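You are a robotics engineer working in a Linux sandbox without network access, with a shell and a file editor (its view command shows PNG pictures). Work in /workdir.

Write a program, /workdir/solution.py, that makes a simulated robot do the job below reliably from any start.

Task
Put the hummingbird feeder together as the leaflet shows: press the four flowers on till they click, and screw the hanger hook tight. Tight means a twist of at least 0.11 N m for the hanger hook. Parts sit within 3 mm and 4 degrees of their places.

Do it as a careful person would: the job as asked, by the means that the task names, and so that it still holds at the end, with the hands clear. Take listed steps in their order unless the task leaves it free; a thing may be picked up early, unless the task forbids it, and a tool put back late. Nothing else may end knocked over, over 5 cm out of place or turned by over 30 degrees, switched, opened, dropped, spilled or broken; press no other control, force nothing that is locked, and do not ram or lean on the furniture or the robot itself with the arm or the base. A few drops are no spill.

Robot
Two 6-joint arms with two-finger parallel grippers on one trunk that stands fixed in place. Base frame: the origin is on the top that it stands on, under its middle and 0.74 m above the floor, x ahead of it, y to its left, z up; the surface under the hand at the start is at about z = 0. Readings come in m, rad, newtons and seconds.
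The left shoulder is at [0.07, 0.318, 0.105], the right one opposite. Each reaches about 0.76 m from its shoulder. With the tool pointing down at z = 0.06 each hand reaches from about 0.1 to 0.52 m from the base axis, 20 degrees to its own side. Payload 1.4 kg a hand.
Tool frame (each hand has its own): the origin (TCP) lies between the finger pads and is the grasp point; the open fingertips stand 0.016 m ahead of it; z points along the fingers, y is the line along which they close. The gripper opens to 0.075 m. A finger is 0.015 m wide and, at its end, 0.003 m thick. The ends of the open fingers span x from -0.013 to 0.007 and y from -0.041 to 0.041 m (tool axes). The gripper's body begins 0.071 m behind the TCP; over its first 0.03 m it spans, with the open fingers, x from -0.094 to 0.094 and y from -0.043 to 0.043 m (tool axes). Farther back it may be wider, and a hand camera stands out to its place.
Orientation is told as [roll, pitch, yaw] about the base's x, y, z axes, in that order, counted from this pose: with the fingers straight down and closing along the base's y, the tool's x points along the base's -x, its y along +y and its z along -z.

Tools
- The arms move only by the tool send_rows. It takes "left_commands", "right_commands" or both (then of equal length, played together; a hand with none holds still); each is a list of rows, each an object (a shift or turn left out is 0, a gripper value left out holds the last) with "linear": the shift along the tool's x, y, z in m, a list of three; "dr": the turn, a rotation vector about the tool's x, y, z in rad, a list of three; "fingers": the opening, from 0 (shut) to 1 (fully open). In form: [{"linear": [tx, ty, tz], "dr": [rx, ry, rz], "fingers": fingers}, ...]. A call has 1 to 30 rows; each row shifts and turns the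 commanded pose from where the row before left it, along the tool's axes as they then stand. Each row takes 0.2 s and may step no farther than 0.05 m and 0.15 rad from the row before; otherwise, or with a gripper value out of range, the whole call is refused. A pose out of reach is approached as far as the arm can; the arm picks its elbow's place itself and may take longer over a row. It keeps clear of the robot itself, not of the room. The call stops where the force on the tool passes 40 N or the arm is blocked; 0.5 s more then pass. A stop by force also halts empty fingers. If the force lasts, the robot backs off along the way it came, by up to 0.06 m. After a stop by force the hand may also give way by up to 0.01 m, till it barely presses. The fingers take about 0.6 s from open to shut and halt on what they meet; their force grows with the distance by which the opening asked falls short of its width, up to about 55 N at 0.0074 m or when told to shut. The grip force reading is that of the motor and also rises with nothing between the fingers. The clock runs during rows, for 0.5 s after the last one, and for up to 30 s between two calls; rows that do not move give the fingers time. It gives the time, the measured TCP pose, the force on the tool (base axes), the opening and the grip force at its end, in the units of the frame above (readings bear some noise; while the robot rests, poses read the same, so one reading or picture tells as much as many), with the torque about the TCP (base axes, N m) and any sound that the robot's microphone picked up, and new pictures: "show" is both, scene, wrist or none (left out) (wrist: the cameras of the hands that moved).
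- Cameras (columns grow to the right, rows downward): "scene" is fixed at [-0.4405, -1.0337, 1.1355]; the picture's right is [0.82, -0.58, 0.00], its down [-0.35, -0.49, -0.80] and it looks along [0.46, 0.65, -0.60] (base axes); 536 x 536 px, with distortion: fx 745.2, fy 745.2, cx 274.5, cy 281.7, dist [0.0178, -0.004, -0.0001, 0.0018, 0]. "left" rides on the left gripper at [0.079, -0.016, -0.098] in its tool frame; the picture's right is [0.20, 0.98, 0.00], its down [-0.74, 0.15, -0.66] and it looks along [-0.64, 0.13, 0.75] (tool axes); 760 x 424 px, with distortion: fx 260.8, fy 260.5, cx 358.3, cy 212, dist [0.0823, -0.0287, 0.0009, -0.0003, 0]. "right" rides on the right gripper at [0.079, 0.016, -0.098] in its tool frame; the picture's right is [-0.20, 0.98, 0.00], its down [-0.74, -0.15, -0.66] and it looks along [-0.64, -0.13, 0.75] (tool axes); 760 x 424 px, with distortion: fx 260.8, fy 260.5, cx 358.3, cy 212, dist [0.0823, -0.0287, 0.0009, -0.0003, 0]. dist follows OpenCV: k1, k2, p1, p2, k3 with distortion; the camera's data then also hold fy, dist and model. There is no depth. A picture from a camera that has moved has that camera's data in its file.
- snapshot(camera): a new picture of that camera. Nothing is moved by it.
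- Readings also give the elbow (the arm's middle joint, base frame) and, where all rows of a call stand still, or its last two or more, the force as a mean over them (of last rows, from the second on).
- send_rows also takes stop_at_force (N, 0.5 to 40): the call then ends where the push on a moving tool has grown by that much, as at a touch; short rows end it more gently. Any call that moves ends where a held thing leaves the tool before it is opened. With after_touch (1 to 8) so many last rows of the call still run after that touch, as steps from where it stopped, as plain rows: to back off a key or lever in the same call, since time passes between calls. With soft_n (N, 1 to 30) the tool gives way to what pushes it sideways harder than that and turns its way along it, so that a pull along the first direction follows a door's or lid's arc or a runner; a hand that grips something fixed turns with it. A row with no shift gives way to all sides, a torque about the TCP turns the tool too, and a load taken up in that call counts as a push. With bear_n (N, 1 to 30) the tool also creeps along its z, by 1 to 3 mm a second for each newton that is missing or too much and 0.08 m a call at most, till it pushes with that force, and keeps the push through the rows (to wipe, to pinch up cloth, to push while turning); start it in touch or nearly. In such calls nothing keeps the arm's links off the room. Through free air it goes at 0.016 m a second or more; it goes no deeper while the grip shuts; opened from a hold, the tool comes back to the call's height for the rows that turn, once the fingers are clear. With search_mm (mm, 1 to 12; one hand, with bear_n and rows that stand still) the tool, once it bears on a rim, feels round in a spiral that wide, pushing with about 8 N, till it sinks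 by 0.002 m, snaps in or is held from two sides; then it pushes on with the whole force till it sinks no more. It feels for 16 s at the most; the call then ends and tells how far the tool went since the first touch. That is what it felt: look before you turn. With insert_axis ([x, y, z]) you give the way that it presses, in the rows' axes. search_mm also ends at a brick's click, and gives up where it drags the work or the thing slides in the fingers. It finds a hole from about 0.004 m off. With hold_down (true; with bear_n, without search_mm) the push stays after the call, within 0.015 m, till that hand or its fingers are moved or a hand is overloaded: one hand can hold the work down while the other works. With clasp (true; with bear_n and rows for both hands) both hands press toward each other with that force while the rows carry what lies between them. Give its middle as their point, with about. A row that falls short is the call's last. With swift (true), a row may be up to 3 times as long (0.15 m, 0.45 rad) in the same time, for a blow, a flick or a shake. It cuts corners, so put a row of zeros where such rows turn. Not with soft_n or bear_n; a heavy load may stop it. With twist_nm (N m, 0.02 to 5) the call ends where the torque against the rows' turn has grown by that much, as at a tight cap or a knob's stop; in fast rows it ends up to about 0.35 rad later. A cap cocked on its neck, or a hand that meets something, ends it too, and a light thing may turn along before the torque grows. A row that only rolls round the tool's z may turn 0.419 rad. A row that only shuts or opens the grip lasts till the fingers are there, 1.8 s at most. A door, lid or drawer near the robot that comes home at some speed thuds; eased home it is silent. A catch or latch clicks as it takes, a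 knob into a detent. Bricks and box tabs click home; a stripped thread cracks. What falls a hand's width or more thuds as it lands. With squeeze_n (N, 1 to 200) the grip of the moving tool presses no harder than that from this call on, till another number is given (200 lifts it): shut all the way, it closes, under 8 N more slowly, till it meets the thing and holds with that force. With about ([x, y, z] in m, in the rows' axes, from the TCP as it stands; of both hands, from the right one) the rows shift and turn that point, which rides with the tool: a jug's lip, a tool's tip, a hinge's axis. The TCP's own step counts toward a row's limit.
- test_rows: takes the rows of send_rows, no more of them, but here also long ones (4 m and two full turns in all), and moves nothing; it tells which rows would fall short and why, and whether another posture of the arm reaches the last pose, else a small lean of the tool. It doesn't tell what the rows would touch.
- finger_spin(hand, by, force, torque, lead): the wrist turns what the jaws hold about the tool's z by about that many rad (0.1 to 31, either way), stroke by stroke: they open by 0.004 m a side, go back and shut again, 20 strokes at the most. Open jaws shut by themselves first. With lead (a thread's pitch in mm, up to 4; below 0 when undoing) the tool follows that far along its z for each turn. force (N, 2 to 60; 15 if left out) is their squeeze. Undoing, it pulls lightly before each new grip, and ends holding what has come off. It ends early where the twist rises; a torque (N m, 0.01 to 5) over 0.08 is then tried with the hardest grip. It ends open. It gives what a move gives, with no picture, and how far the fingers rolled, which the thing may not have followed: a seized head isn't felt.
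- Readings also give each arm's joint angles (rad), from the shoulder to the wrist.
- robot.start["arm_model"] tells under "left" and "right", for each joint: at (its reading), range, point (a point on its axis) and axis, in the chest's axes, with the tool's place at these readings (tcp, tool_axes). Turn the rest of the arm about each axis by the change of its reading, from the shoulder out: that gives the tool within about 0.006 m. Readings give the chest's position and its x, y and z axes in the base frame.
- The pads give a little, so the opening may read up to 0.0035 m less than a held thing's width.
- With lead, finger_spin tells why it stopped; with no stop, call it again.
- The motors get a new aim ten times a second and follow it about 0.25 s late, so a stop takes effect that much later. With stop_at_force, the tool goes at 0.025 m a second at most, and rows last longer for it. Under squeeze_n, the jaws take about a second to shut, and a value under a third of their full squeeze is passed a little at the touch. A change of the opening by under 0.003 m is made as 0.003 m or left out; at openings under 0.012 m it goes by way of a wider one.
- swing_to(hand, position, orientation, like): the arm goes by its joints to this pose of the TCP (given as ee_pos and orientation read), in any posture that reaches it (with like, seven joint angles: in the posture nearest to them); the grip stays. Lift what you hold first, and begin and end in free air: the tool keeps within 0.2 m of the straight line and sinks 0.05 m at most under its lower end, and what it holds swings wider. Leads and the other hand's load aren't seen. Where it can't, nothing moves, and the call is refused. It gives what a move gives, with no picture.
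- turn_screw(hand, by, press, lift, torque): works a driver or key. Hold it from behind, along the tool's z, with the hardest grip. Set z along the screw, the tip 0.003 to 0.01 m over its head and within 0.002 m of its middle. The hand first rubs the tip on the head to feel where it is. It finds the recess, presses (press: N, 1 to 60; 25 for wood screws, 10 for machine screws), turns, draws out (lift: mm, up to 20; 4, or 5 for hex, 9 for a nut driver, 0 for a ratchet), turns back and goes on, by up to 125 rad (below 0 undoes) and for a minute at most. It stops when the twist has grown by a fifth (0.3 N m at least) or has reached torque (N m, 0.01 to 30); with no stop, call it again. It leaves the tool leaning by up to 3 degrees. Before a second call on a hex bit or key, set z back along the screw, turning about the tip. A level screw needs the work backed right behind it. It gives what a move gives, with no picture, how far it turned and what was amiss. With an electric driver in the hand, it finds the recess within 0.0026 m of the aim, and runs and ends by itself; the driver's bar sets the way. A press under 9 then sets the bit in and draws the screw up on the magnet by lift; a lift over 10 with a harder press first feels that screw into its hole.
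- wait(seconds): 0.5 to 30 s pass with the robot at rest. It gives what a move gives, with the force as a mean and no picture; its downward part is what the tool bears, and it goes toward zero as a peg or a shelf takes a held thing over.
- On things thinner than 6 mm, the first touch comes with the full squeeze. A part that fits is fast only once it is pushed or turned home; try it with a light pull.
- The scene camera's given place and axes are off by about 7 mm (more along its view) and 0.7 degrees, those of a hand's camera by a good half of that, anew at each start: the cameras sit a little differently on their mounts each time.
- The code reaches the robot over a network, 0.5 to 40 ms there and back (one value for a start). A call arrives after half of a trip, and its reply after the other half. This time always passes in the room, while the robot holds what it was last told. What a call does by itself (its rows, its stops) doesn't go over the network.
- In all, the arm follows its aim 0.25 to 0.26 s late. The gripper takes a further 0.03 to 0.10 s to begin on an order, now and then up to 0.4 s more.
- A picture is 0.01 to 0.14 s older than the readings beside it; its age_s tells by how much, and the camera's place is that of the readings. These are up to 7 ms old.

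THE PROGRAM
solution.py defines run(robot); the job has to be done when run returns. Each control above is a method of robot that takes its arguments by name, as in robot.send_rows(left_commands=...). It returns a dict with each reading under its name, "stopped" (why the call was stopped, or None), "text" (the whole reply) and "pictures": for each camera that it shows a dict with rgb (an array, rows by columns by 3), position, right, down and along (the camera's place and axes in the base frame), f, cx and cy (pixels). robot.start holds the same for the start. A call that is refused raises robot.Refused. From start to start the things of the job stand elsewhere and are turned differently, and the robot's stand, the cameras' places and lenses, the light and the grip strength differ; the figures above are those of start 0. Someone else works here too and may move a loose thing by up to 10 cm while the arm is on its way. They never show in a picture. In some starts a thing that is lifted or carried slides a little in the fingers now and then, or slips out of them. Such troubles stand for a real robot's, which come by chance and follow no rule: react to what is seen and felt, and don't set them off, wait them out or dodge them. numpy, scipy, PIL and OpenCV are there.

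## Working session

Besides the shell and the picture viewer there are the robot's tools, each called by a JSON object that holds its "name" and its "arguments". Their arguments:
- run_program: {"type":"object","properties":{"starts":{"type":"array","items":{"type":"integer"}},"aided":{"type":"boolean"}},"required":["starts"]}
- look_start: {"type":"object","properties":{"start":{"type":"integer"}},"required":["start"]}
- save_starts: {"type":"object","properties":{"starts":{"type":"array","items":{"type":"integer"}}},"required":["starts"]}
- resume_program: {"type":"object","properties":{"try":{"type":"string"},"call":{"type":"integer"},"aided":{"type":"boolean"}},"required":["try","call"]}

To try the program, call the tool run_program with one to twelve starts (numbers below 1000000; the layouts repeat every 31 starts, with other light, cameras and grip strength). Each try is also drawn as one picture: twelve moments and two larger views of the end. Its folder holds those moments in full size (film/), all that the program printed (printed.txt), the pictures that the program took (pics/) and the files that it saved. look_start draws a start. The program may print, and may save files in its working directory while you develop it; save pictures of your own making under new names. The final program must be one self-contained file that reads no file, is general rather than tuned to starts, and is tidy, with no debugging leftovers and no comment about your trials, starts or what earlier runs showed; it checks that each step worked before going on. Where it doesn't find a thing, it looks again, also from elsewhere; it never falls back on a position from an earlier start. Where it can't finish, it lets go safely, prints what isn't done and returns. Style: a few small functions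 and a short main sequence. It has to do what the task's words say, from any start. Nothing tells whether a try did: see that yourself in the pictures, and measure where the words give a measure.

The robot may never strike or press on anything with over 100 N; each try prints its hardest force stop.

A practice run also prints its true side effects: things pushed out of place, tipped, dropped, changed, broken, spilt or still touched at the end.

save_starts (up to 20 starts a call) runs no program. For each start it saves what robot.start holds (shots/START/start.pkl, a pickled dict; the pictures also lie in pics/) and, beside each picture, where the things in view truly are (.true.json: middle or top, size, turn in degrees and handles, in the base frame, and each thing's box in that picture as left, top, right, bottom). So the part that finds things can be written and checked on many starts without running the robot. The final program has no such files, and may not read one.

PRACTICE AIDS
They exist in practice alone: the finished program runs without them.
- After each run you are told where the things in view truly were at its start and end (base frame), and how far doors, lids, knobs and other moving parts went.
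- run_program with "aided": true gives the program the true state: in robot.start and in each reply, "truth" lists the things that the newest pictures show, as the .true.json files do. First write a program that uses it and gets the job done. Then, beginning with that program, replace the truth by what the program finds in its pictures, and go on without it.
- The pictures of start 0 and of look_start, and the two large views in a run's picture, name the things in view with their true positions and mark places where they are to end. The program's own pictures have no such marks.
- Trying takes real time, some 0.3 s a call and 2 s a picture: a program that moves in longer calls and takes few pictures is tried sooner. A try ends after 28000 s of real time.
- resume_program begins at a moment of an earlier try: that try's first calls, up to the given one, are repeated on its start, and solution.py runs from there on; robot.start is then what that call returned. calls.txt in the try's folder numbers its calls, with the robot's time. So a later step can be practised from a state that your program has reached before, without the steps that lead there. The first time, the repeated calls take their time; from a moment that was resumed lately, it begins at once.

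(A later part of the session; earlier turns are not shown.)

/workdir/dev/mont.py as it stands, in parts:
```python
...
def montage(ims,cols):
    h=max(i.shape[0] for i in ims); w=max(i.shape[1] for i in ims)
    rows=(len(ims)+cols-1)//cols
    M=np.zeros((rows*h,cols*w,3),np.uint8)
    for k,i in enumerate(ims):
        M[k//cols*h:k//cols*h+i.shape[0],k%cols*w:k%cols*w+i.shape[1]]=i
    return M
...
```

View /workdir/dev/m1.png

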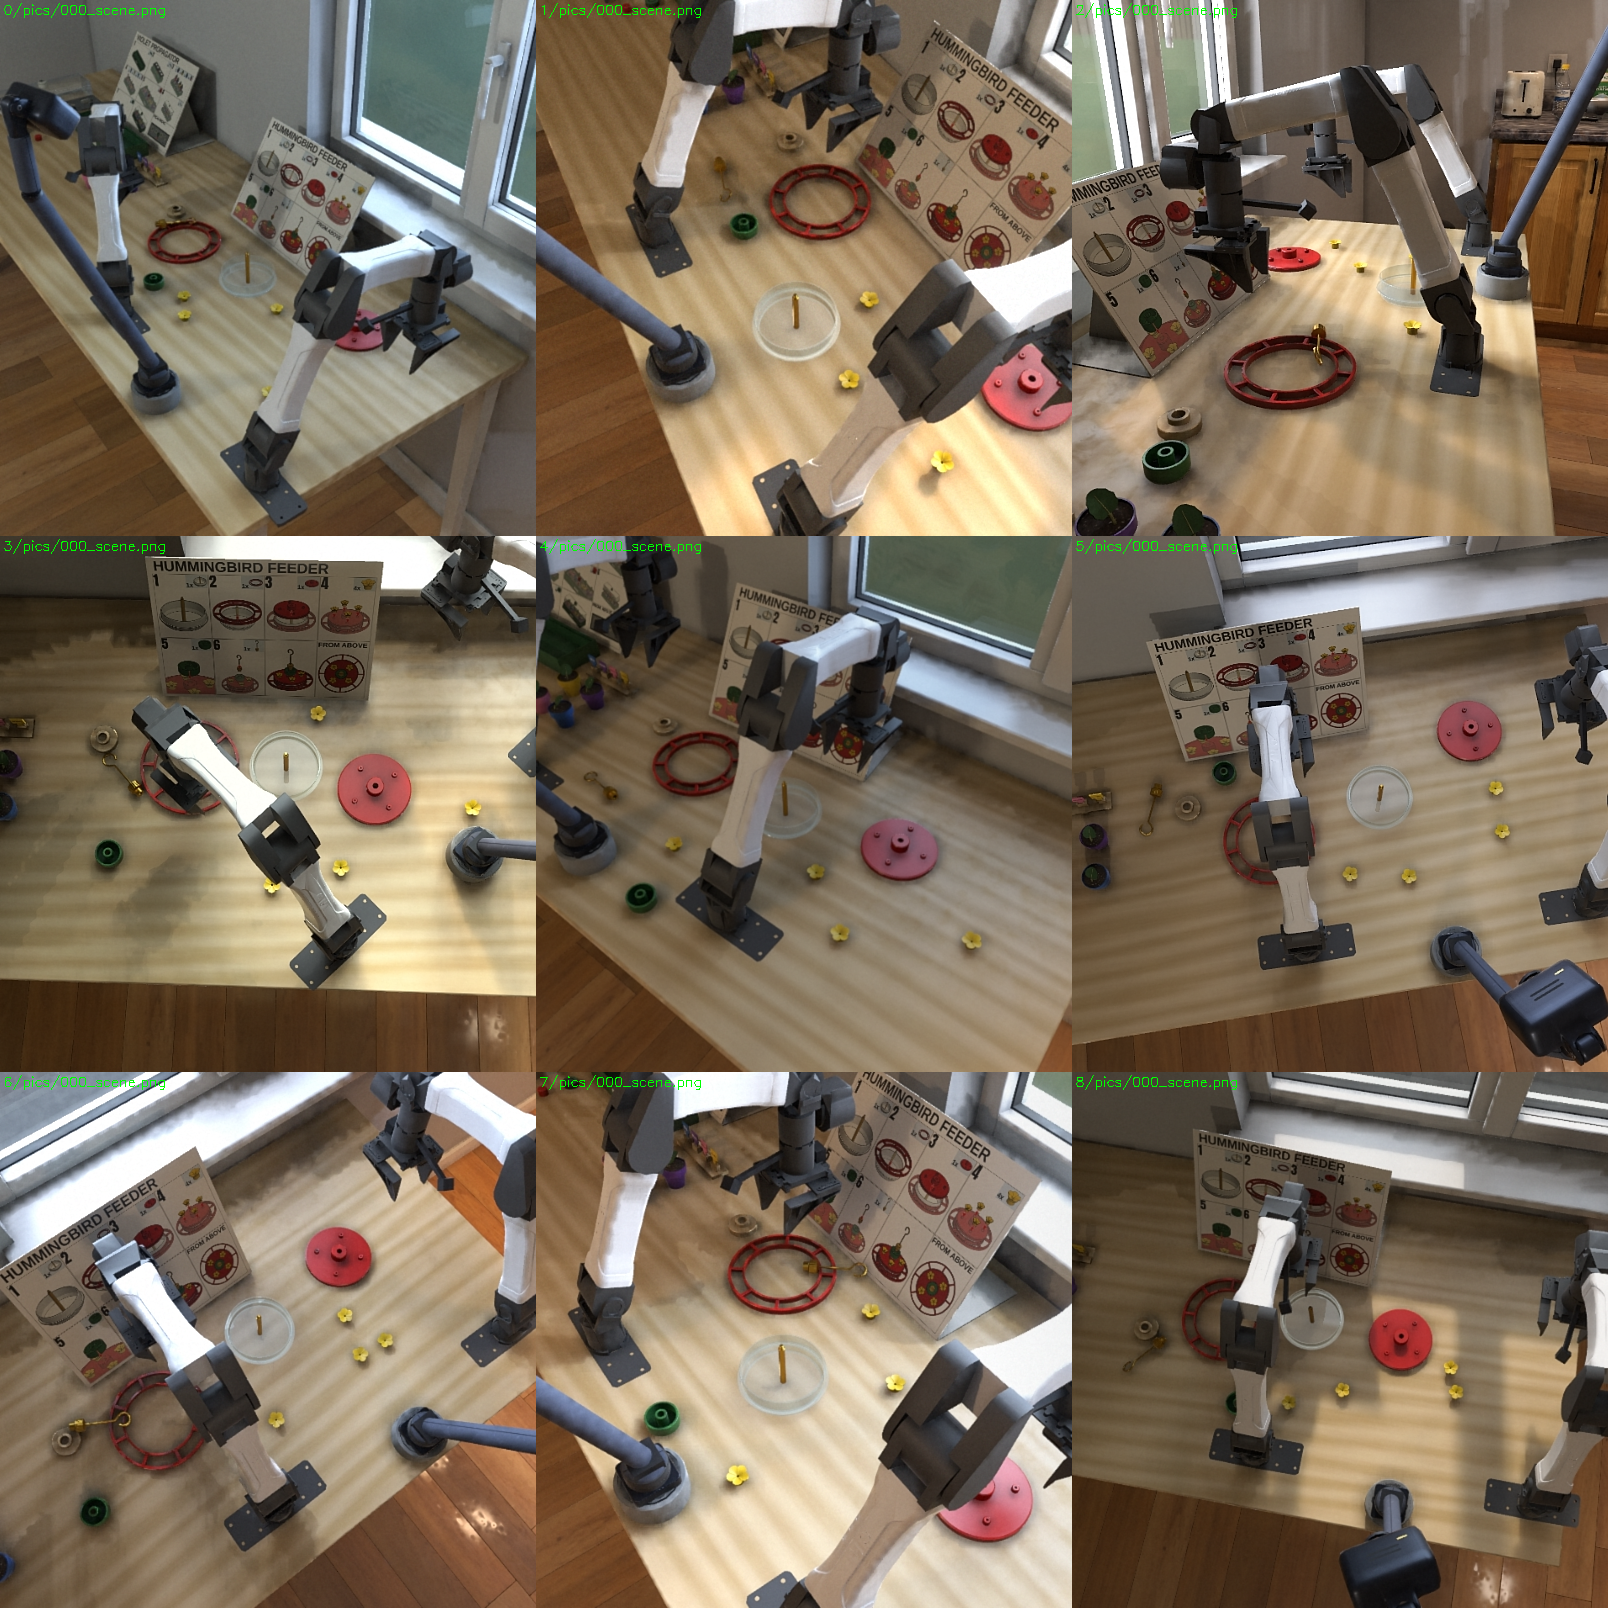

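```bash
cd /workdir; cat > dev/lay.py <<'E'
import json,glob,pickle,numpy as np
import cv2
def things(s):
    out={}
    for c in ['scene','left','right']:
        for t in json.load(open(f'shots/{s}/pics/000_{c}.true.json'))['things']:
            out[(t['name'],tuple(t['centre']))]=t
    return list(out.values())
if __name__=='__main__':
    ims=[]
    for s in range(32):
        T=things(s)
        print('---',s)
        im=np.full((260,420,3),255,np.uint8)
        P=lambda c:(int(210-c[1]*220),int(200-c[0]*220))
        for t in T:
            n=t['name']
            if any(k in n for k in['nectar','perch','cover','moat','hook','leaflet']): print('  ',n,t['centre'],t['size'],t['yaw'],t['tilt'],t['foot_top_z'],{k:v for k,v in t.items() if k not in['name','centre','size','yaw','tilt','foot_top_z','box']})
            col={'nectar dish':(200,150,0),'perch ring':(0,0,255),'feeder cover':(255,0,255),'ant moat':(0,160,0),'feeder flower':(0,200,220),'hanger hook':(0,80,160),'hook block':(0,0,0)}.get(n,(170,170,170))
            if n=='hanger hook':
                cv2.circle(im,P(t['centre']),3,col,-1)
            elif 'leaflet' in n:
                a=np.radians(t['yaw']);u=np.array([np.cos(a),np.sin(a)])*t['size'][0]/2;c=np.array(t['centre'][:2])
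                cv2.line(im,P(c-u),P(c+u),(0,0,0),2)
            else: cv2.circle(im,P(t['centre']),int(t['size'][0]*110),col,1)
        for y in(.3,-.3): cv2.circle(im,P((.06,y)),8,(0,0,0),-1); cv2.circle(im,P((.06,y)),int(.5*220),(220,220,220),1)
        cv2.putText(im,str(s),(5,20),0,.6,(0,0,0),2);cv2.rectangle(im,(0,0),(419,259),(0,0,0))
        ims.append(im)
    from mont import montage
    cv2.imwrite('dev/lay.png',montage(ims,4))
E
python3 dev/lay.py | head -150
```

```text
--- 0
   nectar dish [0.377, 0.218, 0.048] [0.145, 0.145, 0.096] 145.0 0 [0.0, 0.096] {}
   perch ring [0.338, 0.47, 0.006] [0.196, 0.196, 0.011] -88.0 0 [0.0, 0.011] {}
   feeder cover [0.48, -0.08, 0.015] [0.144, 0.144, 0.029] 178.0 0 [0.0, 0.029] {}
   ant moat [0.181, 0.349, 0.013] [0.051, 0.051, 0.026] 2.0 0 [0.0, 0.026] {}
   hanger hook [0.359, 0.55, 0.019] [0.031, 0.025, 0.117] 76.0 96 [0.0, 0.037] {}
   hook block [0.395, 0.615, 0.01] [0.056, 0.056, 0.02] -90.0 0 [0.0, 0.02] {}
--- 1
   nectar dish [0.197, -0.005, 0.048] [0.145, 0.145, 0.096] -108.0 0 [0.0, 0.096] {}
   perch ring [0.371, 0.234, 0.006] [0.196, 0.196, 0.011] -89.0 0 [0.0, 0.011] {}
   feeder cover [0.465, -0.269, 0.015] [0.144, 0.144, 0.029] 109.0 0 [0.0, 0.029] {}
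   ant moat [0.209, 0.234, 0.013] [0.051, 0.051, 0.026] -78.0 0 [0.0, 0.026] {}
   hanger hook [0.222, 0.371, 0.011] [0.031, 0.025, 0.117] -17.0 92 [-0.011, 0.032] {}
   hook block [0.395, 0.415, 0.01] [0.056, 0.056, 0.02] -90.0 0 [0.0, 0.02] {}
   feeder leaflet [0.594, 0.099, 0.133] [0.42, 0.193, 0.265] -88.0 0 [0.0, 0.265] {}
--- 2
   nectar dish [0.168, 0.067, 0.048] [0.145, 0.145, 0.096] -114.0 0 [0.0, 0.096] {}
   perch ring [0.303, 0.4, 0.006] [0.196, 0.196, 0.011] -87.0 0 [0.0, 0.011] {}
   feeder cover [0.475, -0.063, 0.015] [0.144, 0.144, 0.029] 7.0 0 [0.0, 0.029] {}
   ant moat [0.367, 0.64, 0.013] [0.051, 0.051, 0.026] 11.0 0 [0.0, 0.026] {}
   hanger hook [0.282, 0.329, 0.014] [0.031, 0.025, 0.117] -167.0 89 [-0.007, 0.034] {}
   feeder leaflet [0.581, 0.257, 0.133] [0.42, 0.193, 0.265] -93.0 0 [0.0, 0.265] {}
   hook block [0.395, 0.565, 0.01] [0.056, 0.056, 0.02] -90.0 0 [0.0, 0.02] {}
--- 3
   nectar dish [0.375, 0.138, 0.048] [0.145, 0.145, 0.096] -131.0 0 [0.0, 0.096] {}
   perch ring [0.512, 0.274, 0.006] [0.196, 0.196, 0.011] 134.0 0 [0.0, 0.011] {}
   feeder cover [0.224, 0.041, 0.015] [0.144, 0.144, 0.029] 35.0 0 [0.0, 0.029] {}
   ant moat [0.484, 0.507, 0.013] [0.051, 0.051, 0.026] -83.0 0 [0.0, 0.026] {}
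   hanger hook [0.591, 0.384, 0.009] [0.031, 0.025, 0.117] 90.0 97 [-0.011, 0.028] {}
   hook block [0.674, 0.363, 0.01] [0.056, 0.056, 0.02] -139.0 0 [0.0, 0.02] {}
   feeder leaflet [0.582, -0.003, 0.133] [0.42, 0.193, 0.265] -135.0 0 [0.0, 0.265] {}
--- 4
   nectar dish [0.303, -0.23, 0.048] [0.145, 0.145, 0.096] 95.0 0 [0.0, 0.096] {}
   perch ring [0.306, 0.016, 0.006] [0.196, 0.196, 0.011] 176.0 0 [0.0, 0.011] {}
   feeder cover [0.366, -0.455, 0.015] [0.144, 0.144, 0.029] 51.0 0 [0.0, 0.029] {}
   ant moat [-0.009, -0.161, 0.013] [0.051, 0.051, 0.026] 14.0 0 [0.0, 0.026] {}
   hanger hook [0.129, 0.126, 0.009] [0.031, 0.025, 0.117] 172.0 97 [-0.011, 0.028] {}
   hook block [0.345, 0.165, 0.01] [0.056, 0.056, 0.02] -90.0 0 [0.0, 0.02] {}
--- 5
   nectar dish [0.352, 0.097, 0.048] [0.145, 0.145, 0.096] -4.0 0 [0.0, 0.096] {}
   perch ring [0.298, 0.348, 0.006] [0.196, 0.196, 0.011] 100.0 0 [0.0, 0.011] {}
   feeder cover [0.481, -0.132, 0.015] [0.144, 0.144, 0.029] -131.0 0 [0.0, 0.029] {}
   ant moat [0.462, 0.427, 0.013] [0.051, 0.051, 0.026] 5.0 0 [0.0, 0.026] {}
   hanger hook [0.403, 0.594, 0.009] [0.031, 0.025, 0.117] -110.0 96 [-0.012, 0.03] {}
   feeder leaflet [0.609, 0.304, 0.133] [0.42, 0.193, 0.265] -88.0 0 [0.0, 0.265] {}
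   hook block [0.395, 0.515, 0.01] [0.056, 0.056, 0.02] -90.0 0 [0.0, 0.02] {}
--- 6
   nectar dish [0.359, 0.12, 0.048] [0.145, 0.145, 0.096] 87.0 0 [0.0, 0.096] {}
   perch ring [0.328, 0.388, 0.006] [0.196, 0.196, 0.011] -7.0 0 [0.0, 0.011] {}
   feeder cover [0.403, -0.125, 0.015] [0.144, 0.144, 0.029] 90.0 0 [0.0, 0.029] {}
   ant moat [0.249, 0.579, 0.013] [0.051, 0.051, 0.026] 134.0 0 [0.0, 0.026] {}
   hanger hook [0.388, 0.483, 0.016] [0.031, 0.025, 0.117] -27.0 94 [0.0, 0.032] {}
   feeder leaflet [0.572, 0.263, 0.133] [0.42, 0.193, 0.265] -88.0 0 [0.0, 0.265] {}
   hook block [0.398, 0.557, 0.01] [0.056, 0.056, 0.02] -113.0 0 [0.0, 0.02] {}
--- 7
   nectar dish [0.255, 0.057, 0.048] [0.145, 0.145, 0.096] -99.0 0 [0.0, 0.096] {}
   perch ring [0.388, 0.263, 0.006] [0.196, 0.196, 0.011] -85.0 0 [0.0, 0.011] {}
   feeder cover [0.378, -0.264, 0.015] [0.144, 0.144, 0.029] 100.0 0 [0.0, 0.029] {}
   ant moat [0.062, 0.098, 0.013] [0.051, 0.051, 0.026] 92.0 0 [0.0, 0.026] {}
   hanger hook [0.469, 0.21, 0.014] [0.031, 0.025, 0.117] 48.0 88 [-0.005, 0.033] {}
   hook block [0.395, 0.415, 0.01] [0.056, 0.056, 0.02] -90.0 0 [0.0, 0.02] {}
   feeder leaflet [0.609, 0.191, 0.133] [0.42, 0.193, 0.265] -90.0 0 [0.0, 0.265] {}
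--- 8
   nectar dish [0.375, 0.239, 0.048] [0.145, 0.145, 0.096] 2.0 0 [0.0, 0.096] {}
   perch ring [0.344, 0.435, 0.006] [0.196, 0.196, 0.011] -88.0 0 [0.0, 0.011] {}
   feeder cover [0.368, 0.032, 0.015] [0.144, 0.144, 0.029] -167.0 0 [0.0, 0.029] {}
   ant moat [0.154, 0.361, 0.013] [0.051, 0.051, 0.026] 16.0 0 [0.0, 0.026] {}
   hanger hook [0.226, 0.595, 0.011] [0.031, 0.025, 0.117] -131.0 92 [-0.011, 0.032] {}
   feeder leaflet [0.588, 0.326, 0.133] [0.42, 0.193, 0.265] -93.0 0 [0.0, 0.265] {}
   hook block [0.287, 0.607, 0.01] [0.056, 0.056, 0.02] -106.0 0 [0.0, 0.02] {}
--- 9
   nectar dish [0.322, 0.09, 0.048] [0.145, 0.145, 0.096] 110.0 0 [0.0, 0.096] {}
   perch ring [0.459, 0.283, 0.006] [0.196, 0.196, 0.011] -137.0 0 [0.0, 0.011] {}
   feeder cover [0.187, -0.051, 0.015] [0.144, 0.144, 0.029] -142.0 0 [0.0, 0.029] {}
   ant moat [0.584, 0.521, 0.013] [0.051, 0.051, 0.026] -107.0 0 [0.0, 0.026] {}
   hanger hook [0.502, 0.468, 0.009] [0.031, 0.025, 0.117] -121.0 96 [-0.012, 0.03] {}
   hook block [0.643, 0.368, 0.01] [0.056, 0.056, 0.02] -135.0 0 [0.0, 0.02] {}
   feeder leaflet [0.588, 0.019, 0.133] [0.42, 0.193, 0.265] -135.0 0 [0.0, 0.265] {}
--- 10
   nectar dish [0.295, 0.235, 0.048] [0.145, 0.145, 0.096] -89.0 0 [0.0, 0.096] {}
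   perch ring [0.288, 0.464, 0.006] [0.196, 0.196, 0.011] -90.0 0 [0.0, 0.011] {}
   feeder cover [0.389, 0.022, 0.015] [0.144, 0.144, 0.029] -56.0 0 [0.0, 0.029] {}
   ant moat [0.108, 0.53, 0.013] [0.051, 0.051, 0.026] 15.0 0 [0.0, 0.026] {}
   hanger hook [0.407, 0.596, 0.009] [0.031, 0.025, 0.117] -158.0 97 [-0.011, 0.028] {}
   feeder leaflet [0.557, 0.374, 0.133] [0.42, 0.193, 0.265] -91.0 0 [0.0, 0.265] {}
   hook block [0.332, 0.609, 0.01] [0.056, 0.056, 0.02] -92.0 0 [0.0, 0.02] {}
--- 11
   nectar dish [0.324, 0.236, 0.048] [0.145, 0.145, 0.096] -87.0 0 [0.0, 0.096] {}
   perch ring [0.326, 0.499, 0.006] [0.196, 0.196, 0.011] -91.0 0 [0.0, 0.011] {}
   feeder cover [0.325, 0.022, 0.015] [0.144, 0.144, 0.029] -78.0 0 [0.0, 0.029] {}
   ant moat [0.421, 0.697, 0.013] [0.051, 0.051, 0.026] 74.0 0 [0.0, 0.026] {}
   hanger hook [0.33, 0.71, 0.009] [0.031, 0.025, 0.117] 154.0 96 [-0.012, 0.03] {}
   feeder leaflet [0.592, 0.3, 0.133] [0.42, 0.193, 0.265] -87.0 0 [0.0, 0.265] {}
   hook block [0.348, 0.655, 0.01] [0.056, 0.056, 0.02] -83.0 0 [0.0, 0.02] {}
--- 12
   nectar dish [0.299, 0.154, 0.048] [0.145, 0.145, 0.096] -147.0 0 [0.0, 0.096] {}
   perch ring [0.37, 0.377, 0.006] [0.196, 0.196, 0.011] -136.0 0 [0.0, 0.011] {}
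   feeder cover [0.14, -0.117, 0.015] [0.144, 0.144, 0.029] -110.0 0 [0.0, 0.029] {}
   ant moat [0.594, 0.426, 0.013] [0.051, 0.051, 0.026] 94.0 0 [0.0, 0.026] {}
   hanger hook [0.723, 0.411, 0.012] [0.031, 0.025, 0.117] -30.0 90 [-0.008, 0.033] {}
   hook block [0.659, 0.368, 0.01] [0.056, 0.056, 0.02] -129.0 0 [0.0, 0.02] {}
   feeder leaflet [0.621, 0.044, 0.133] [0.42, 0.193, 0.265] -139.0 0 [0.0, 0.265] {}
--- 13
   nectar dish [0.35, 0.13, 0.048] [0.145, 0.145, 0.096] -90.0 0 [0.0, 0.096] {}
   perch ring [0.244, 0.369, 0.006] [0.196, 0.196, 0.011] 92.0 0 [0.0, 0.011] {}
   feeder cover [0.532, -0.126, 0.015] [0.144, 0.144, 0.029] -117.0 0 [0.0, 0.029] {}
   ant moat [0.309, 0.571, 0.013] [0.051, 0.051, 0.026] 144.0 0 [0.0, 0.026] {}
   hanger hook [0.3, 0.243, 0.012] [0.031, 0.025, 0.117] 82.0 90 [-0.008, 0.033] {}
   feeder leaflet [0.579, 0.258, 0.133] [0.42, 0.193, 0.265] -100.0 0 [0.0, 0.265] {}
   hook block [0.395, 0.515, 0.01] [0.056, 0.056, 0.02] -90.0 0 [0.0, 0.02] {}
--- 14
   nectar dish [0.381, 0.235, 0.048] [0.145, 0.145, 0.096] 32.0 0 [0.0, 0.096] {}
   perch ring [0.361, 0.466, 0.006] [0.196, 0.196, 0.011] -91.0 0 [0.0, 0.011] {}
   feeder cover [0.483, -0.032, 0.015] [0.144, 0.144, 0.029] 7.0 0 [0.0, 0.029] {}
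   ant moat [0.272, 0.676, 0.013] [0.051, 0.051, 0.026] -145.0 0 [0.0, 0.026] {}
   hanger hook [0.181, 0.588, 0.009] [0.031, 0.025, 0.117] 88.0 97 [-0.011, 0.029] {}
   feeder leaflet [0.613, 0.316, 0.133] [0.42, 0.193, 0.265] -89.0 0 [0.0, 0.265] {}
   hook block [0.395, 0.615, 0.01] [0.056, 0.056, 0.02] -90.0 0 [0.0, 0.02] {}
--- 15
   nectar dish [0.359, 0.138, 0.048] [0.145, 0.145, 0.096] -175.0 0 [0.0, 0.096] {}
   perch ring [0.36, 0.405, 0.006] [0.196, 0.196, 0.011] -90.0 0 [0.0, 0.011] {}
   feeder cover [0.448, -0.063, 0.015] [0.144, 0.144, 0.029] -152.0 0 [0.0, 0.029] {}
   ant moat [0.163, 0.474, 0.013] [0.051, 0.051, 0.026] -69.0 0 [0.0, 0.026] {}
   hanger hook [0.308, 0.427, 0.019] [0.031, 0.025, 0.117] 158.0 97 [-0.001, 0.039] {}
   feeder leaflet [0.592, 0.329, 0.133] [0.42, 0.193, 0.265] -86.0 0 [0.0, 0.265] {}
   hook block [0.395, 0.565, 0.01] [0.056, 0.056, 0.02] -90.0 0 [0.0, 0.02] {}
--- 16
   nectar dish [0.42, 0.151, 0.048] [0.145, 0.145, 0.096] 77.0 0 [0.0, 0.096] {}
   perch ring [0.342, 0.399, 0.006] [0.196, 0.196, 0.011] 144.0 0 [0.0, 0.011] {}
   feeder cover [0.17, -0.069, 0.015] [0.144, 0.144, 0.029] -24.0 0 [0.0, 0.029] {}
   ant moat [0.537, 0.314, 0.013] [0.051, 0.051, 0.026] 138.0 0 [0.0, 0.026] {}
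   hanger hook [0.555, 0.489, 0.009] [0.031, 0.025, 0.117] -61.0 96 [-0.012, 0.03] {}
   hook block [0.643, 0.368, 0.01] [0.056, 0.056, 0.02] -135.0 0 [0.0, 0.02] {}
   feeder leaflet [0.643, 0.051, 0.133] [0.42, 0.193, 0.265] -137.0 0 [0.0, 0.265] {}
--- 17
   nectar dish [0.38, -0.289, 0.048] [0.145, 0.145, 0.096] 32.0 0 [0.0, 0.096] {}
   perch ring [0.34, -0.058, 0.006] [0.196, 0.196, 0.011] -93.0 0 [0.0, 0.011] {}
   feeder cover [0.191, -0.664, 0.015] [0.144, 0.144, 0.029] -152.0 0 [0.0, 0.029] {}
   ant moat [0.28, 0.172, 0.013] [0.051, 0.051, 0.026] -107.0 0 [0.0, 0.026] {}
   hanger hook [0.211, -0.12, 0.009] [0.031, 0.025, 0.117] -109.0 96 [-0.012, 0.03] {}
--- 18
   nectar dish [0.354, -0.218, 0.048] [0.145, 0.145, 0.096] -112.0 0 [0.0, 0.096] {}
   perch ring [0.332, 0.046, 0.006] [0.196, 0.196, 0.011] -92.0 0 [0.0, 0.011] {}
   feeder cover [0.427, -0.427, 0.015] [0.144, 0.144, 0.029] 177.0 0 [0.0, 0.029] {}
   ant moat [0.101, 0.088, 0.013] [0.051, 0.051, 0.026] 142.0 0 [0.0, 0.026] {}
   hanger hook [0.364, 0.249, 0.011] [0.031, 0.025, 0.117] 140.0 92 [-0.011, 0.032] {}
   hook block [0.296, 0.236, 0.01] [0.056, 0.056, 0.02] -75.0 0 [0.0, 0.02] {}
--- 19
   nectar dish [0.194, 0.149, 0.048] [0.145, 0.145, 0.096] 85.0 0 [0.0, 0.096] {}
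   perch ring [0.379, 0.41, 0.006] [0.196, 0.196, 0.011] -89.0 0 [0.0, 0.011] {}Exception ignored on flushing sys.stdout:
BrokenPipeError: [Errno 32] Broken pipe
```

View /workdir/dev/lay.png

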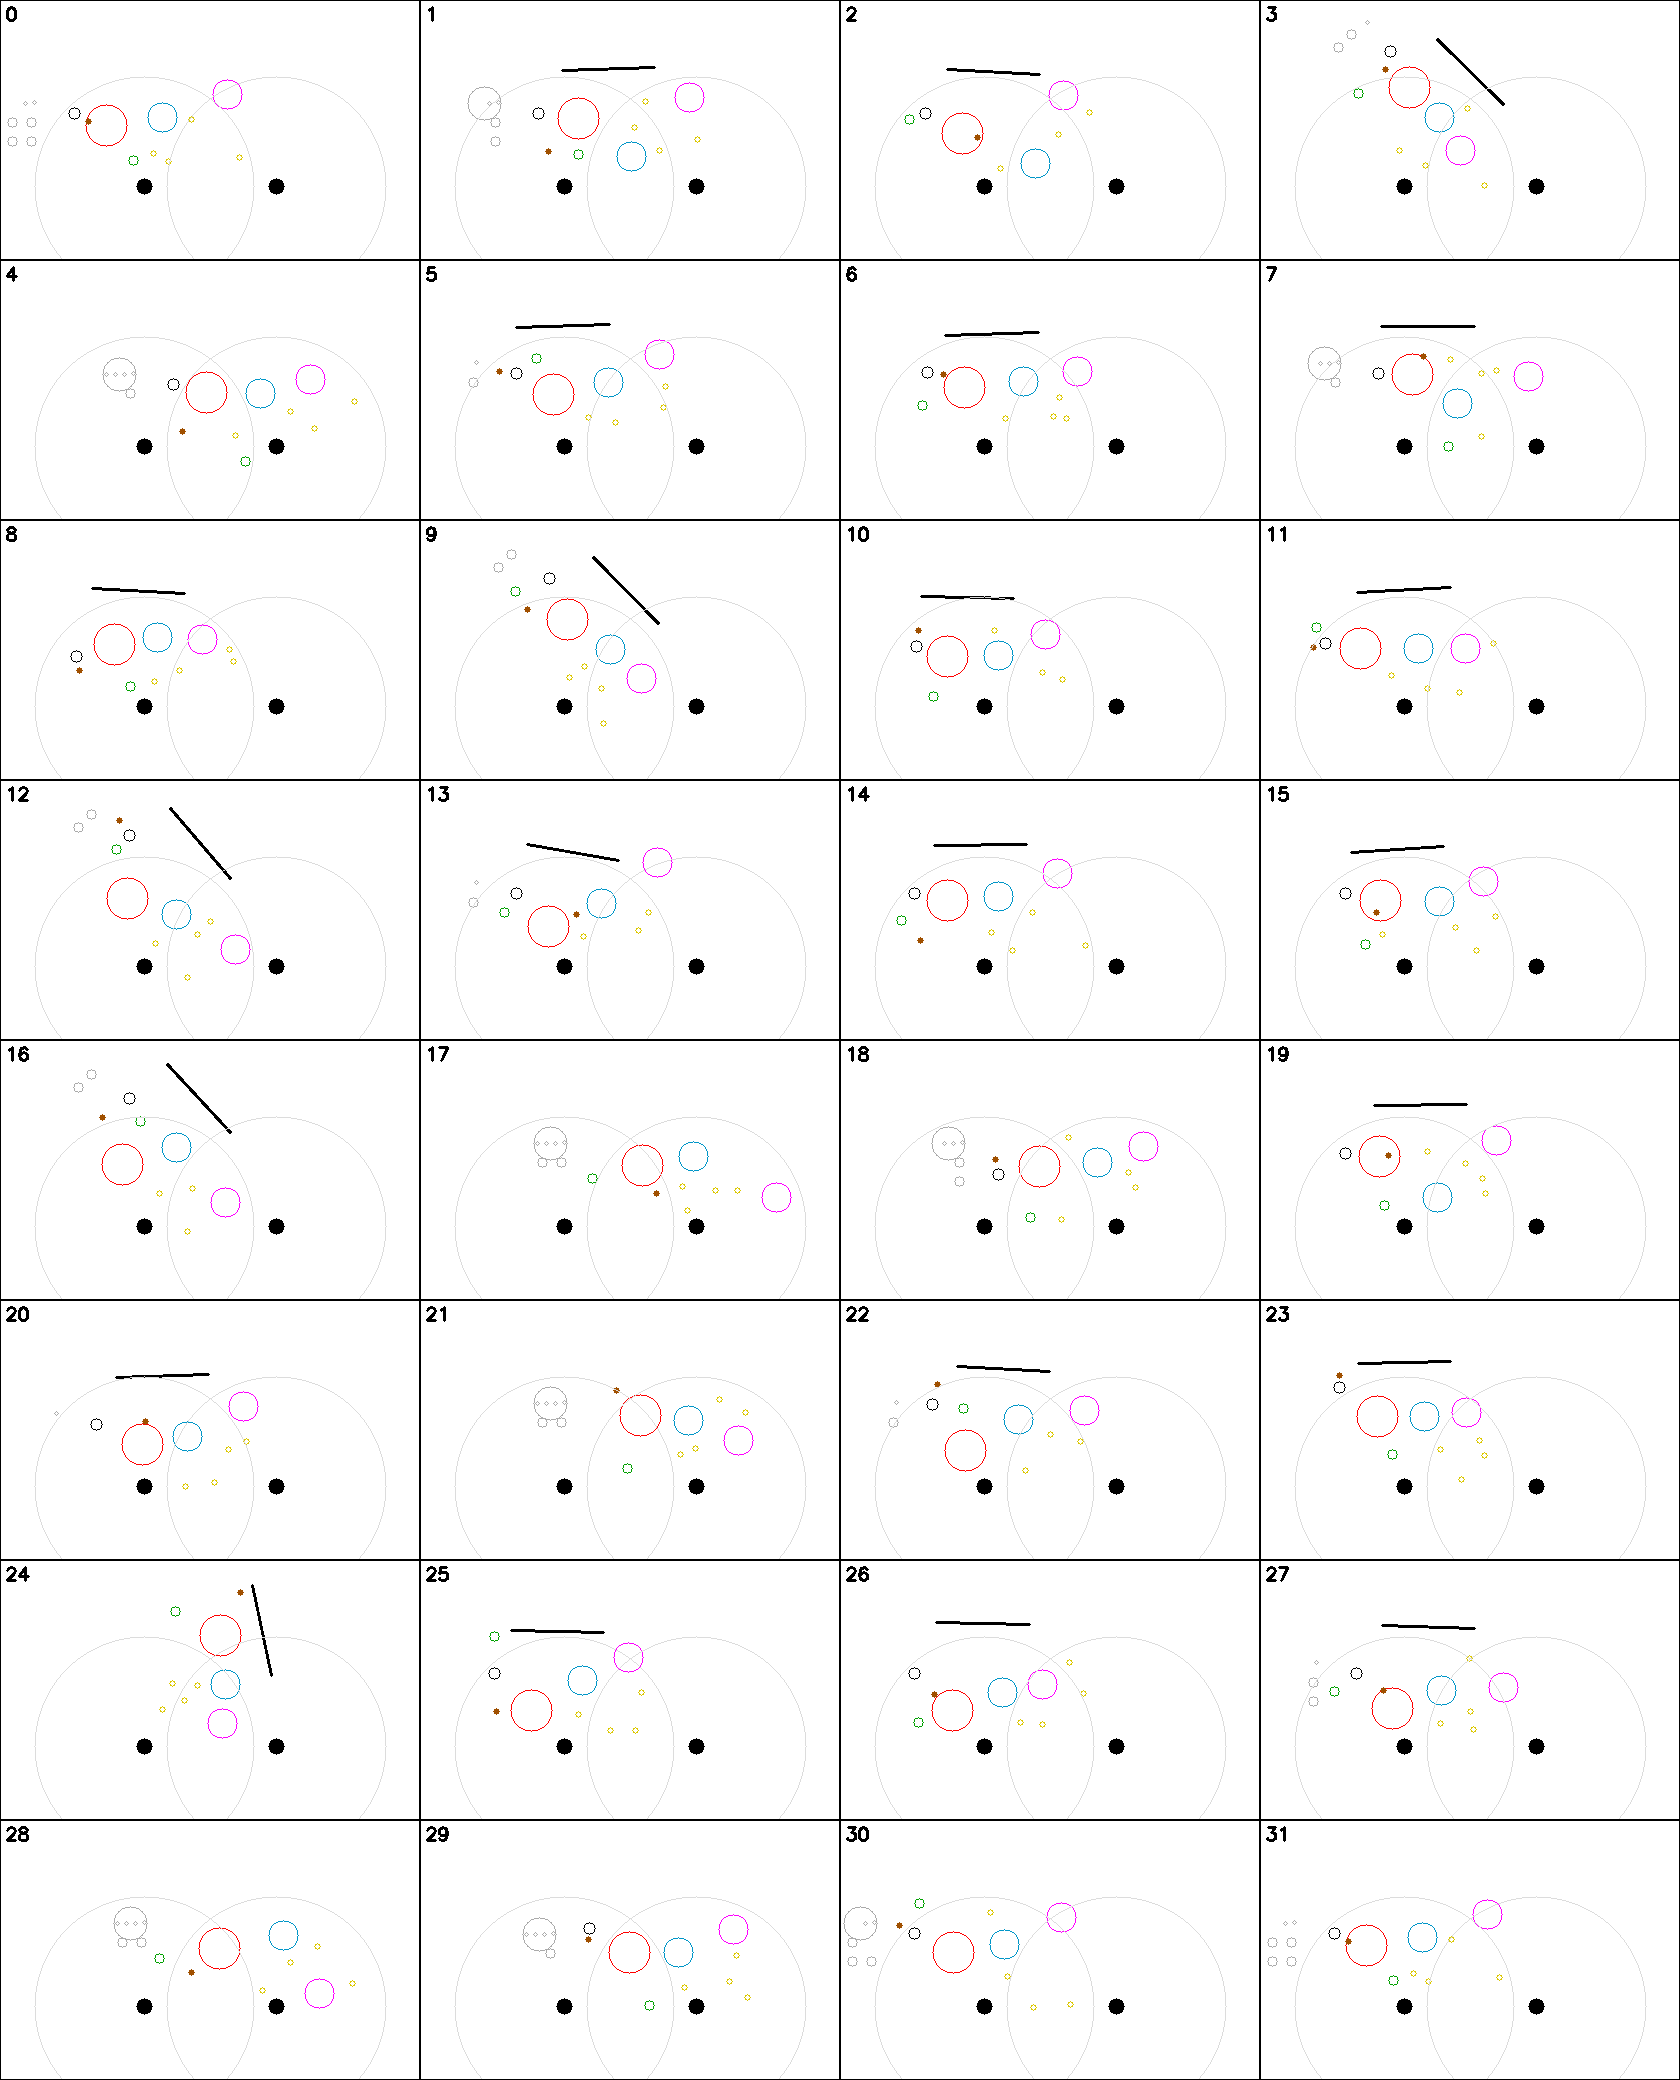

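```bash
cd /workdir; python3 - <<'E'
import sys; sys.path.insert(0,'dev')
from lay import things
import numpy as np
for s in range(31):
    T=things(s); o=f'{s:2d} '
    for n in ['nectar dish','perch ring','feeder cover','ant moat','hanger hook','hook block']:
        for t in T:
            if t['name']==n:
                c=np.array(t['centre'][:2]); rl=np.linalg.norm(c-[.06,.3]); rr=np.linalg.norm(c-[.06,-.3])
                o+=f"{n.split()[-1][:3]} {rl:.2f}/{rr:.2f} "
    o+=' fl '+' '.join('%.2f'%min(np.linalg.norm(np.array(t['centre'][:2])-[.06,y]) for y in(.3,-.3)) for t in T if t['name']=='feeder flower')
    o+=' tilts '+str([t['tilt'] for t in T if t['tilt']>3])
    print(o)
import cv2
a=cv2.imread('shots/3/pics/000_scene.png')[15:170,135:395]
cv2.imwrite('dev/a.png',cv2.resize(a,None,fx=4,fy=4,interpolation=cv2.INTER_CUBIC))
E
```

```text
 0 dis 0.33/0.61 rin 0.33/0.82 cov 0.57/0.47 moa 0.13/0.66 hoo 0.39/0.90 blo 0.46/0.97  fl 0.16 0.16 0.21 0.38 tilts [96]
 1 dis 0.33/0.33 rin 0.32/0.62 cov 0.70/0.41 moa 0.16/0.55 hoo 0.18/0.69 blo 0.35/0.79  fl 0.23 0.22 0.39 0.45 tilts [92]
 2 dis 0.26/0.38 rin 0.26/0.74 cov 0.55/0.48 moa 0.46/0.99 hoo 0.22/0.67 blo 0.43/0.93  fl 0.36 0.11 0.36 tilts [89]
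 3 dis 0.35/0.54 rin 0.45/0.73 cov 0.31/0.38 moa 0.47/0.91 hoo 0.54/0.87 blo 0.62/0.90  fl 0.46 0.16 0.14 0.23 tilts [97]
 4 dis 0.58/0.25 rin 0.38/0.40 cov 0.81/0.34 moa 0.47/0.16 hoo 0.19/0.43 blo 0.32/0.55  fl 0.17 0.19 0.41 0.19 tilts [97]
 5 dis 0.36/0.49 rin 0.24/0.69 cov 0.60/0.45 moa 0.42/0.83 hoo 0.45/0.96 blo 0.40/0.88  fl 0.26 0.18 0.23 0.31 tilts [96]
 6 dis 0.35/0.52 rin 0.28/0.74 cov 0.55/0.39 moa 0.34/0.90 hoo 0.38/0.85 blo 0.42/0.92  fl 0.31 0.16 0.34 0.26 tilts [94]
 7 dis 0.31/0.41 rin 0.33/0.65 cov 0.65/0.32 moa 0.20/0.40 hoo 0.42/0.65 blo 0.35/0.79  fl 0.45 0.39 0.42 0.25 tilts [88]
 8 dis 0.32/0.62 rin 0.31/0.79 cov 0.41/0.45 moa 0.11/0.67 hoo 0.34/0.91 blo 0.38/0.93  fl 0.23 0.34 0.28 0.13 tilts [92]
 9 dis 0.34/0.47 rin 0.40/0.71 cov 0.37/0.28 moa 0.57/0.97 hoo 0.47/0.89 blo 0.59/0.89  fl 0.20 0.13 0.19 0.19 tilts [96]
10 dis 0.24/0.58 rin 0.28/0.80 cov 0.43/0.46 moa 0.23/0.83 hoo 0.46/0.96 blo 0.41/0.95  fl 0.35 0.27 0.31 tilts [97]
11 dis 0.27/0.60 rin 0.33/0.84 cov 0.38/0.42 moa 0.54/1.06 hoo 0.49/1.05 blo 0.46/1.00  fl 0.26 0.15 0.14 0.35 tilts [96]
12 dis 0.28/0.51 rin 0.32/0.74 cov 0.42/0.20 moa 0.55/0.90 hoo 0.67/0.97 blo 0.60/0.90  fl 0.12 0.36 0.29 0.20 tilts [90]
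13 dis 0.34/0.52 rin 0.20/0.69 cov 0.64/0.50 moa 0.37/0.91 hoo 0.25/0.59 blo 0.40/0.88  fl 0.31 0.17 0.33 tilts [90]
14 dis 0.33/0.62 rin 0.34/0.82 cov 0.54/0.50 moa 0.43/1.00 hoo 0.31/0.90 blo 0.46/0.97  fl 0.33 0.17 0.15 0.16 tilts [97]
15 dis 0.34/0.53 rin 0.32/0.77 cov 0.53/0.45 moa 0.20/0.78 hoo 0.28/0.77 blo 0.43/0.93  fl 0.18 0.29 0.30 0.28 tilts [97]
16 dis 0.39/0.58 rin 0.30/0.75 cov 0.39/0.26 moa 0.48/0.78 hoo 0.53/0.93 blo 0.59/0.89  fl 0.28 0.17 0.20 tilts [96]
17 dis 0.67/0.32 rin 0.45/0.37 cov 0.97/0.39 moa 0.25/0.52 hoo 0.45/0.23  fl 0.19 0.08 0.25 0.19 tilts [96]
18 dis 0.60/0.31 rin 0.37/0.44 cov 0.81/0.39 moa 0.22/0.39 hoo 0.31/0.63 blo 0.24/0.59  fl 0.25 0.46 0.20 0.25 tilts [92]
19 dis 0.20/0.47 rin 0.34/0.78 cov 0.58/0.43 moa 0.13/0.70 hoo 0.33/0.74 blo 0.43/0.93  fl 0.40 0.33 0.28 0.36 tilts [102]
20 dis 0.30/0.46 rin 0.19/0.64 cov 0.58/0.40 hoo 0.30/0.66 blo 0.36/0.86  fl 0.25 0.19 0.28 0.28 tilts [97]
21 dis 0.64/0.30 rin 0.48/0.41 cov 0.82/0.29 moa 0.30/0.32 hoo 0.50/0.57  fl 0.18 0.16 0.41 0.41 tilts [97]
22 dis 0.34/0.54 rin 0.18/0.70 cov 0.58/0.38 moa 0.37/0.78 hoo 0.51/0.94 blo 0.44/0.91  fl 0.26 0.20 0.38 tilts [97]
23 dis 0.33/0.60 rin 0.34/0.79 cov 0.44/0.46 moa 0.16/0.67 hoo 0.58/1.03 blo 0.54/1.00  fl 0.33 0.27 0.24 0.26 tilts [97]
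24 dis 0.47/0.37 rin 0.61/0.56 cov 0.37/0.26 moa 0.63/0.77 hoo 0.83/0.72  fl 0.32 0.19 0.28 0.37 tilts [90, 4]
25 dis 0.31/0.60 rin 0.22/0.77 cov 0.50/0.51 moa 0.59/1.04 hoo 0.34/0.92 blo 0.46/0.97  fl 0.22 0.16 0.35 0.29 tilts [92]
26 dis 0.26/0.57 rin 0.22/0.76 cov 0.39/0.44 moa 0.32/0.90 hoo 0.33/0.86 blo 0.46/0.97  fl 0.20 0.28 0.29 0.44 tilts [92]
27 dis 0.31/0.50 rin 0.18/0.68 cov 0.53/0.31 moa 0.40/0.95 hoo 0.27/0.74 blo 0.40/0.88  fl 0.20 0.50 0.34 0.30 tilts [98]
28 dis 0.71/0.33 rin 0.43/0.37 cov 0.80/0.21 moa 0.23/0.57 hoo 0.27/0.42  fl 0.33 0.10 0.36 0.21 tilts [96]
29 dis 0.58/0.26 rin 0.39/0.39 cov 0.85/0.39 moa 0.39/0.21 hoo 0.33/0.58 blo 0.37/0.60  fl 0.10 0.19 0.24 0.30 tilts [92]
30 dis 0.30/0.58 rin 0.28/0.78 cov 0.53/0.48 moa 0.56/1.01 hoo 0.53/1.05 blo 0.46/0.97  fl 0.17 0.43 0.23 0.21 tilts [92]
```

View /workdir/dev/a.png

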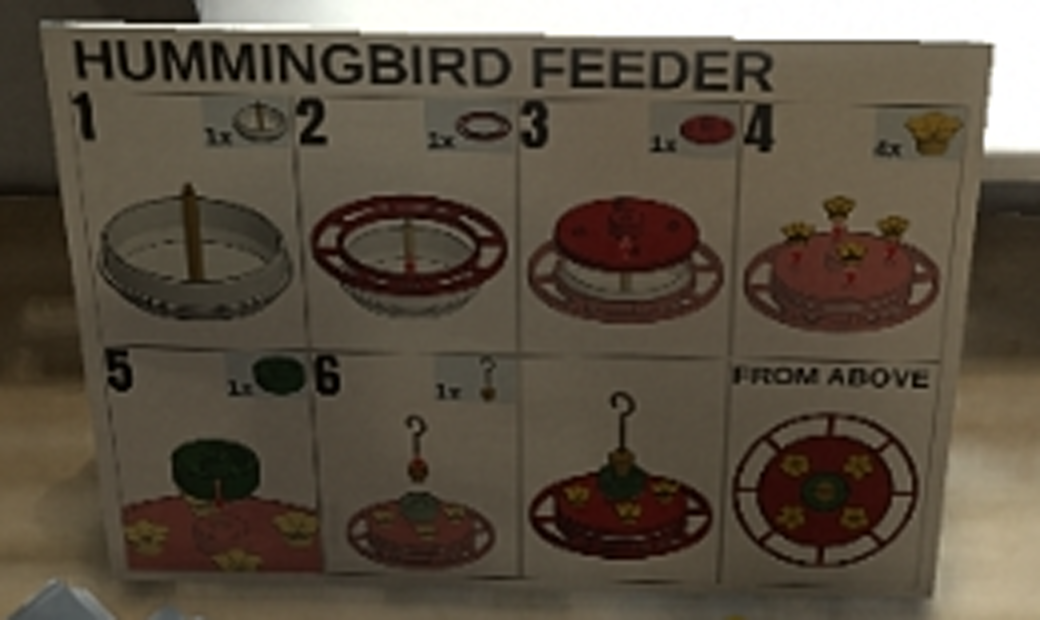

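```bash
cd /workdir; cat > dev/kin.py <<'E'
import numpy as np, pickle
from scipy.spatial.transform import Rotation as Rot
DOWN=np.diag([-1.,1,-1])
def rv(v): return Rot.from_rotvec(v).as_matrix()
def lg(R): return Rot.from_matrix(R).as_rotvec()
def R_of(rpy): return Rot.from_euler('xyz',rpy).as_matrix()@DOWN
def rpy_of(R): return Rot.from_matrix(R@DOWN).as_euler('xyz')
J=[0,1,3,4,5,6]
class Kin:
    def __init__(s,start,hand):
        m=start['arm_model'][hand]
        s.at=np.array(m['at'])[J]; s.rng=np.array(m['range'])[J]
        s.pt=np.array(m['point'])[J]+[0,0,0.105]; s.ax=np.array(m['axis'])[J]; s.ax/=np.linalg.norm(s.ax,axis=1)[:,None]
        s.p=np.array(m['tcp'])+[0,0,.105]; s.R=Rot.from_matrix(np.array(m['tool_axes']).T).as_matrix()
    def fk(s,q,full=False):
        R=np.eye(3);t=np.zeros(3);A=[];P=[]
        for a,p,d in zip(s.ax,s.pt,np.array(q)-s.at):
            A.append(R@a);P.append(R@p+t)
            r=rv(a*d); t=t+R@(p-r@p); R=R@r
        if full: return R@s.p+t,R@s.R,np.array(A),np.array(P)
        return R@s.p+t,R@s.R
    def ik(s,p,R,q):
        q=np.array(q,float)
        for i in range(60):
            pp,RR,A,P=s.fk(q,True)
            e=np.r_[p-pp,.2*lg(R@RR.T)]
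            if np.linalg.norm(e)<1e-5: break
            Jm=np.r_[np.cross(A,pp-P).T,.2*A.T]
            d=np.linalg.solve(Jm.T@Jm+1e-5*np.eye(6),Jm.T@e)
            q=q+d*min(1,.4/np.abs(d).max())
        return q,np.linalg.norm(e)
if __name__=='__main__':
    np.set_printoptions(precision=4,suppress=True)
    for st in (0,1,9):
      d=pickle.load(open(f'shots/{st}/start.pkl','rb'))
      for h in('left','right'):
        k=Kin(d,h); q=[0,0,np.pi/2,0,np.pi/2,0]
        p,R,A,P=k.fk(q,True); print(st,h,p,'\n',np.c_[A,P],'\n',R) if st==0 else print(st,h,p)
    k=Kin(d,'left')
    for tilt in (0,10,20,45):
      print('tilt',tilt)
      for z in (0.01,.06,.1,.13,.15,.16,.17,.18,.2,.25):
        ok=[]
        for r in np.arange(0.05,.8,.01):
            q,e=k.ik(np.array([.06+r,.3,z]),R_of([0,-np.radians(tilt),0]),[0,.4,1.4,1.3,1.57,0])
            if e<1e-4 and (q>k.rng[:,0]).all() and (q<k.rng[:,1]).all(): ok.append(r)
        print('  ',z,(round(min(ok),2),round(max(ok),2)) if ok else None)
E
python3 dev/kin.py
```

```text
0 left [0.5653 0.3    0.3851] 
 [[ 0.      0.     -1.      0.06    0.3     0.0641]
 [-0.0001  1.      0.      0.08    0.3     0.105 ]
 [-0.0001  1.      0.      0.08    0.3     0.3691]
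 [-0.0001  1.      0.      0.325   0.3     0.4291]
 [-0.     -0.      1.      0.3991  0.3001  0.4686]
 [-1.     -0.0001 -0.0001  0.4343  0.3     0.4291]] 
 [[ 0.     -0.0001  1.    ]
 [ 0.      1.      0.0001]
 [-1.      0.      0.    ]]
0 right [ 0.5652 -0.3001  0.3851] 
 [[ 0.      0.      1.      0.06   -0.3     0.0641]
 [ 0.0001  1.      0.      0.08   -0.3     0.105 ]
 [ 0.0001  1.      0.      0.08   -0.2999  0.3691]
 [ 0.0001  1.      0.      0.3249 -0.2999  0.429 ]
 [ 0.0001 -0.     -1.      0.3989 -0.3     0.4685]
 [ 1.     -0.0001  0.0001  0.4342 -0.3     0.4291]] 
 [[ 0.0001  0.0001  1.    ]
 [-0.0001  1.     -0.0001]
 [-1.     -0.0001  0.0001]]
1 left [0.5652 0.2999 0.3851]
1 right [ 0.5652 -0.3     0.3851]
9 left [0.5654 0.3    0.385 ]
9 right [ 0.5653 -0.3     0.385 ]
tilt 0
   0.01 (np.float64(0.05), np.float64(0.46))
   0.06 (np.float64(0.05), np.float64(0.44))
   0.1 (np.float64(0.05), np.float64(0.41))
   0.13 (np.float64(0.07), np.float64(0.37))
   0.15 (np.float64(0.11), np.float64(0.34))
   0.16 (np.float64(0.13), np.float64(0.32))
   0.17 (np.float64(0.16), np.float64(0.29))
   0.18 (np.float64(0.22), np.float64(0.23))
   0.2 None
   0.25 None
tilt 10
   0.01 (np.float64(0.05), np.float64(0.51))
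   0.06 (np.float64(0.05), np.float64(0.49))
   0.1 (np.float64(0.05), np.float64(0.47))
   0.13 (np.float64(0.06), np.float64(0.44))
   0.15 (np.float64(0.08), np.float64(0.42))
   0.16 (np.float64(0.09), np.float64(0.41))
   0.17 (np.float64(0.11), np.float64(0.4))
   0.18 (np.float64(0.12), np.float64(0.38))
   0.2 (np.float64(0.16), np.float64(0.34))
   0.25 None
tilt 20
   0.01 (np.float64(0.05), np.float64(0.55))
   0.06 (np.float64(0.05), np.float64(0.53))
   0.1 (np.float64(0.05), np.float64(0.52))
   0.13 (np.float64(0.05), np.float64(0.5))
   0.15 (np.float64(0.07), np.float64(0.49))
   0.16 (np.float64(0.07), np.float64(0.48))
   0.17 (np.float64(0.08), np.float64(0.47))
   0.18 (np.float64(0.09), np.float64(0.46))
   0.2 (np.float64(0.11), np.float64(0.44))
   0.25 (np.float64(0.21), np.float64(0.35))
tilt 45
   0.01 (np.float64(0.13), np.float64(0.66))
   0.06 (np.float64(0.11), np.float64(0.65))
   0.1 (np.float64(0.07), np.float64(0.63))
   0.13 (np.float64(0.05), np.float64(0.62))
   0.15 (np.float64(0.05), np.float64(0.61))
   0.16 (np.float64(0.05), np.float64(0.6))
   0.17 (np.float64(0.05), np.float64(0.6))
   0.18 (np.float64(0.05), np.float64(0.59))
   0.2 (np.float64(0.05), np.float64(0.58))
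   0.25 (np.float64(0.08), np.float64(0.54))
```

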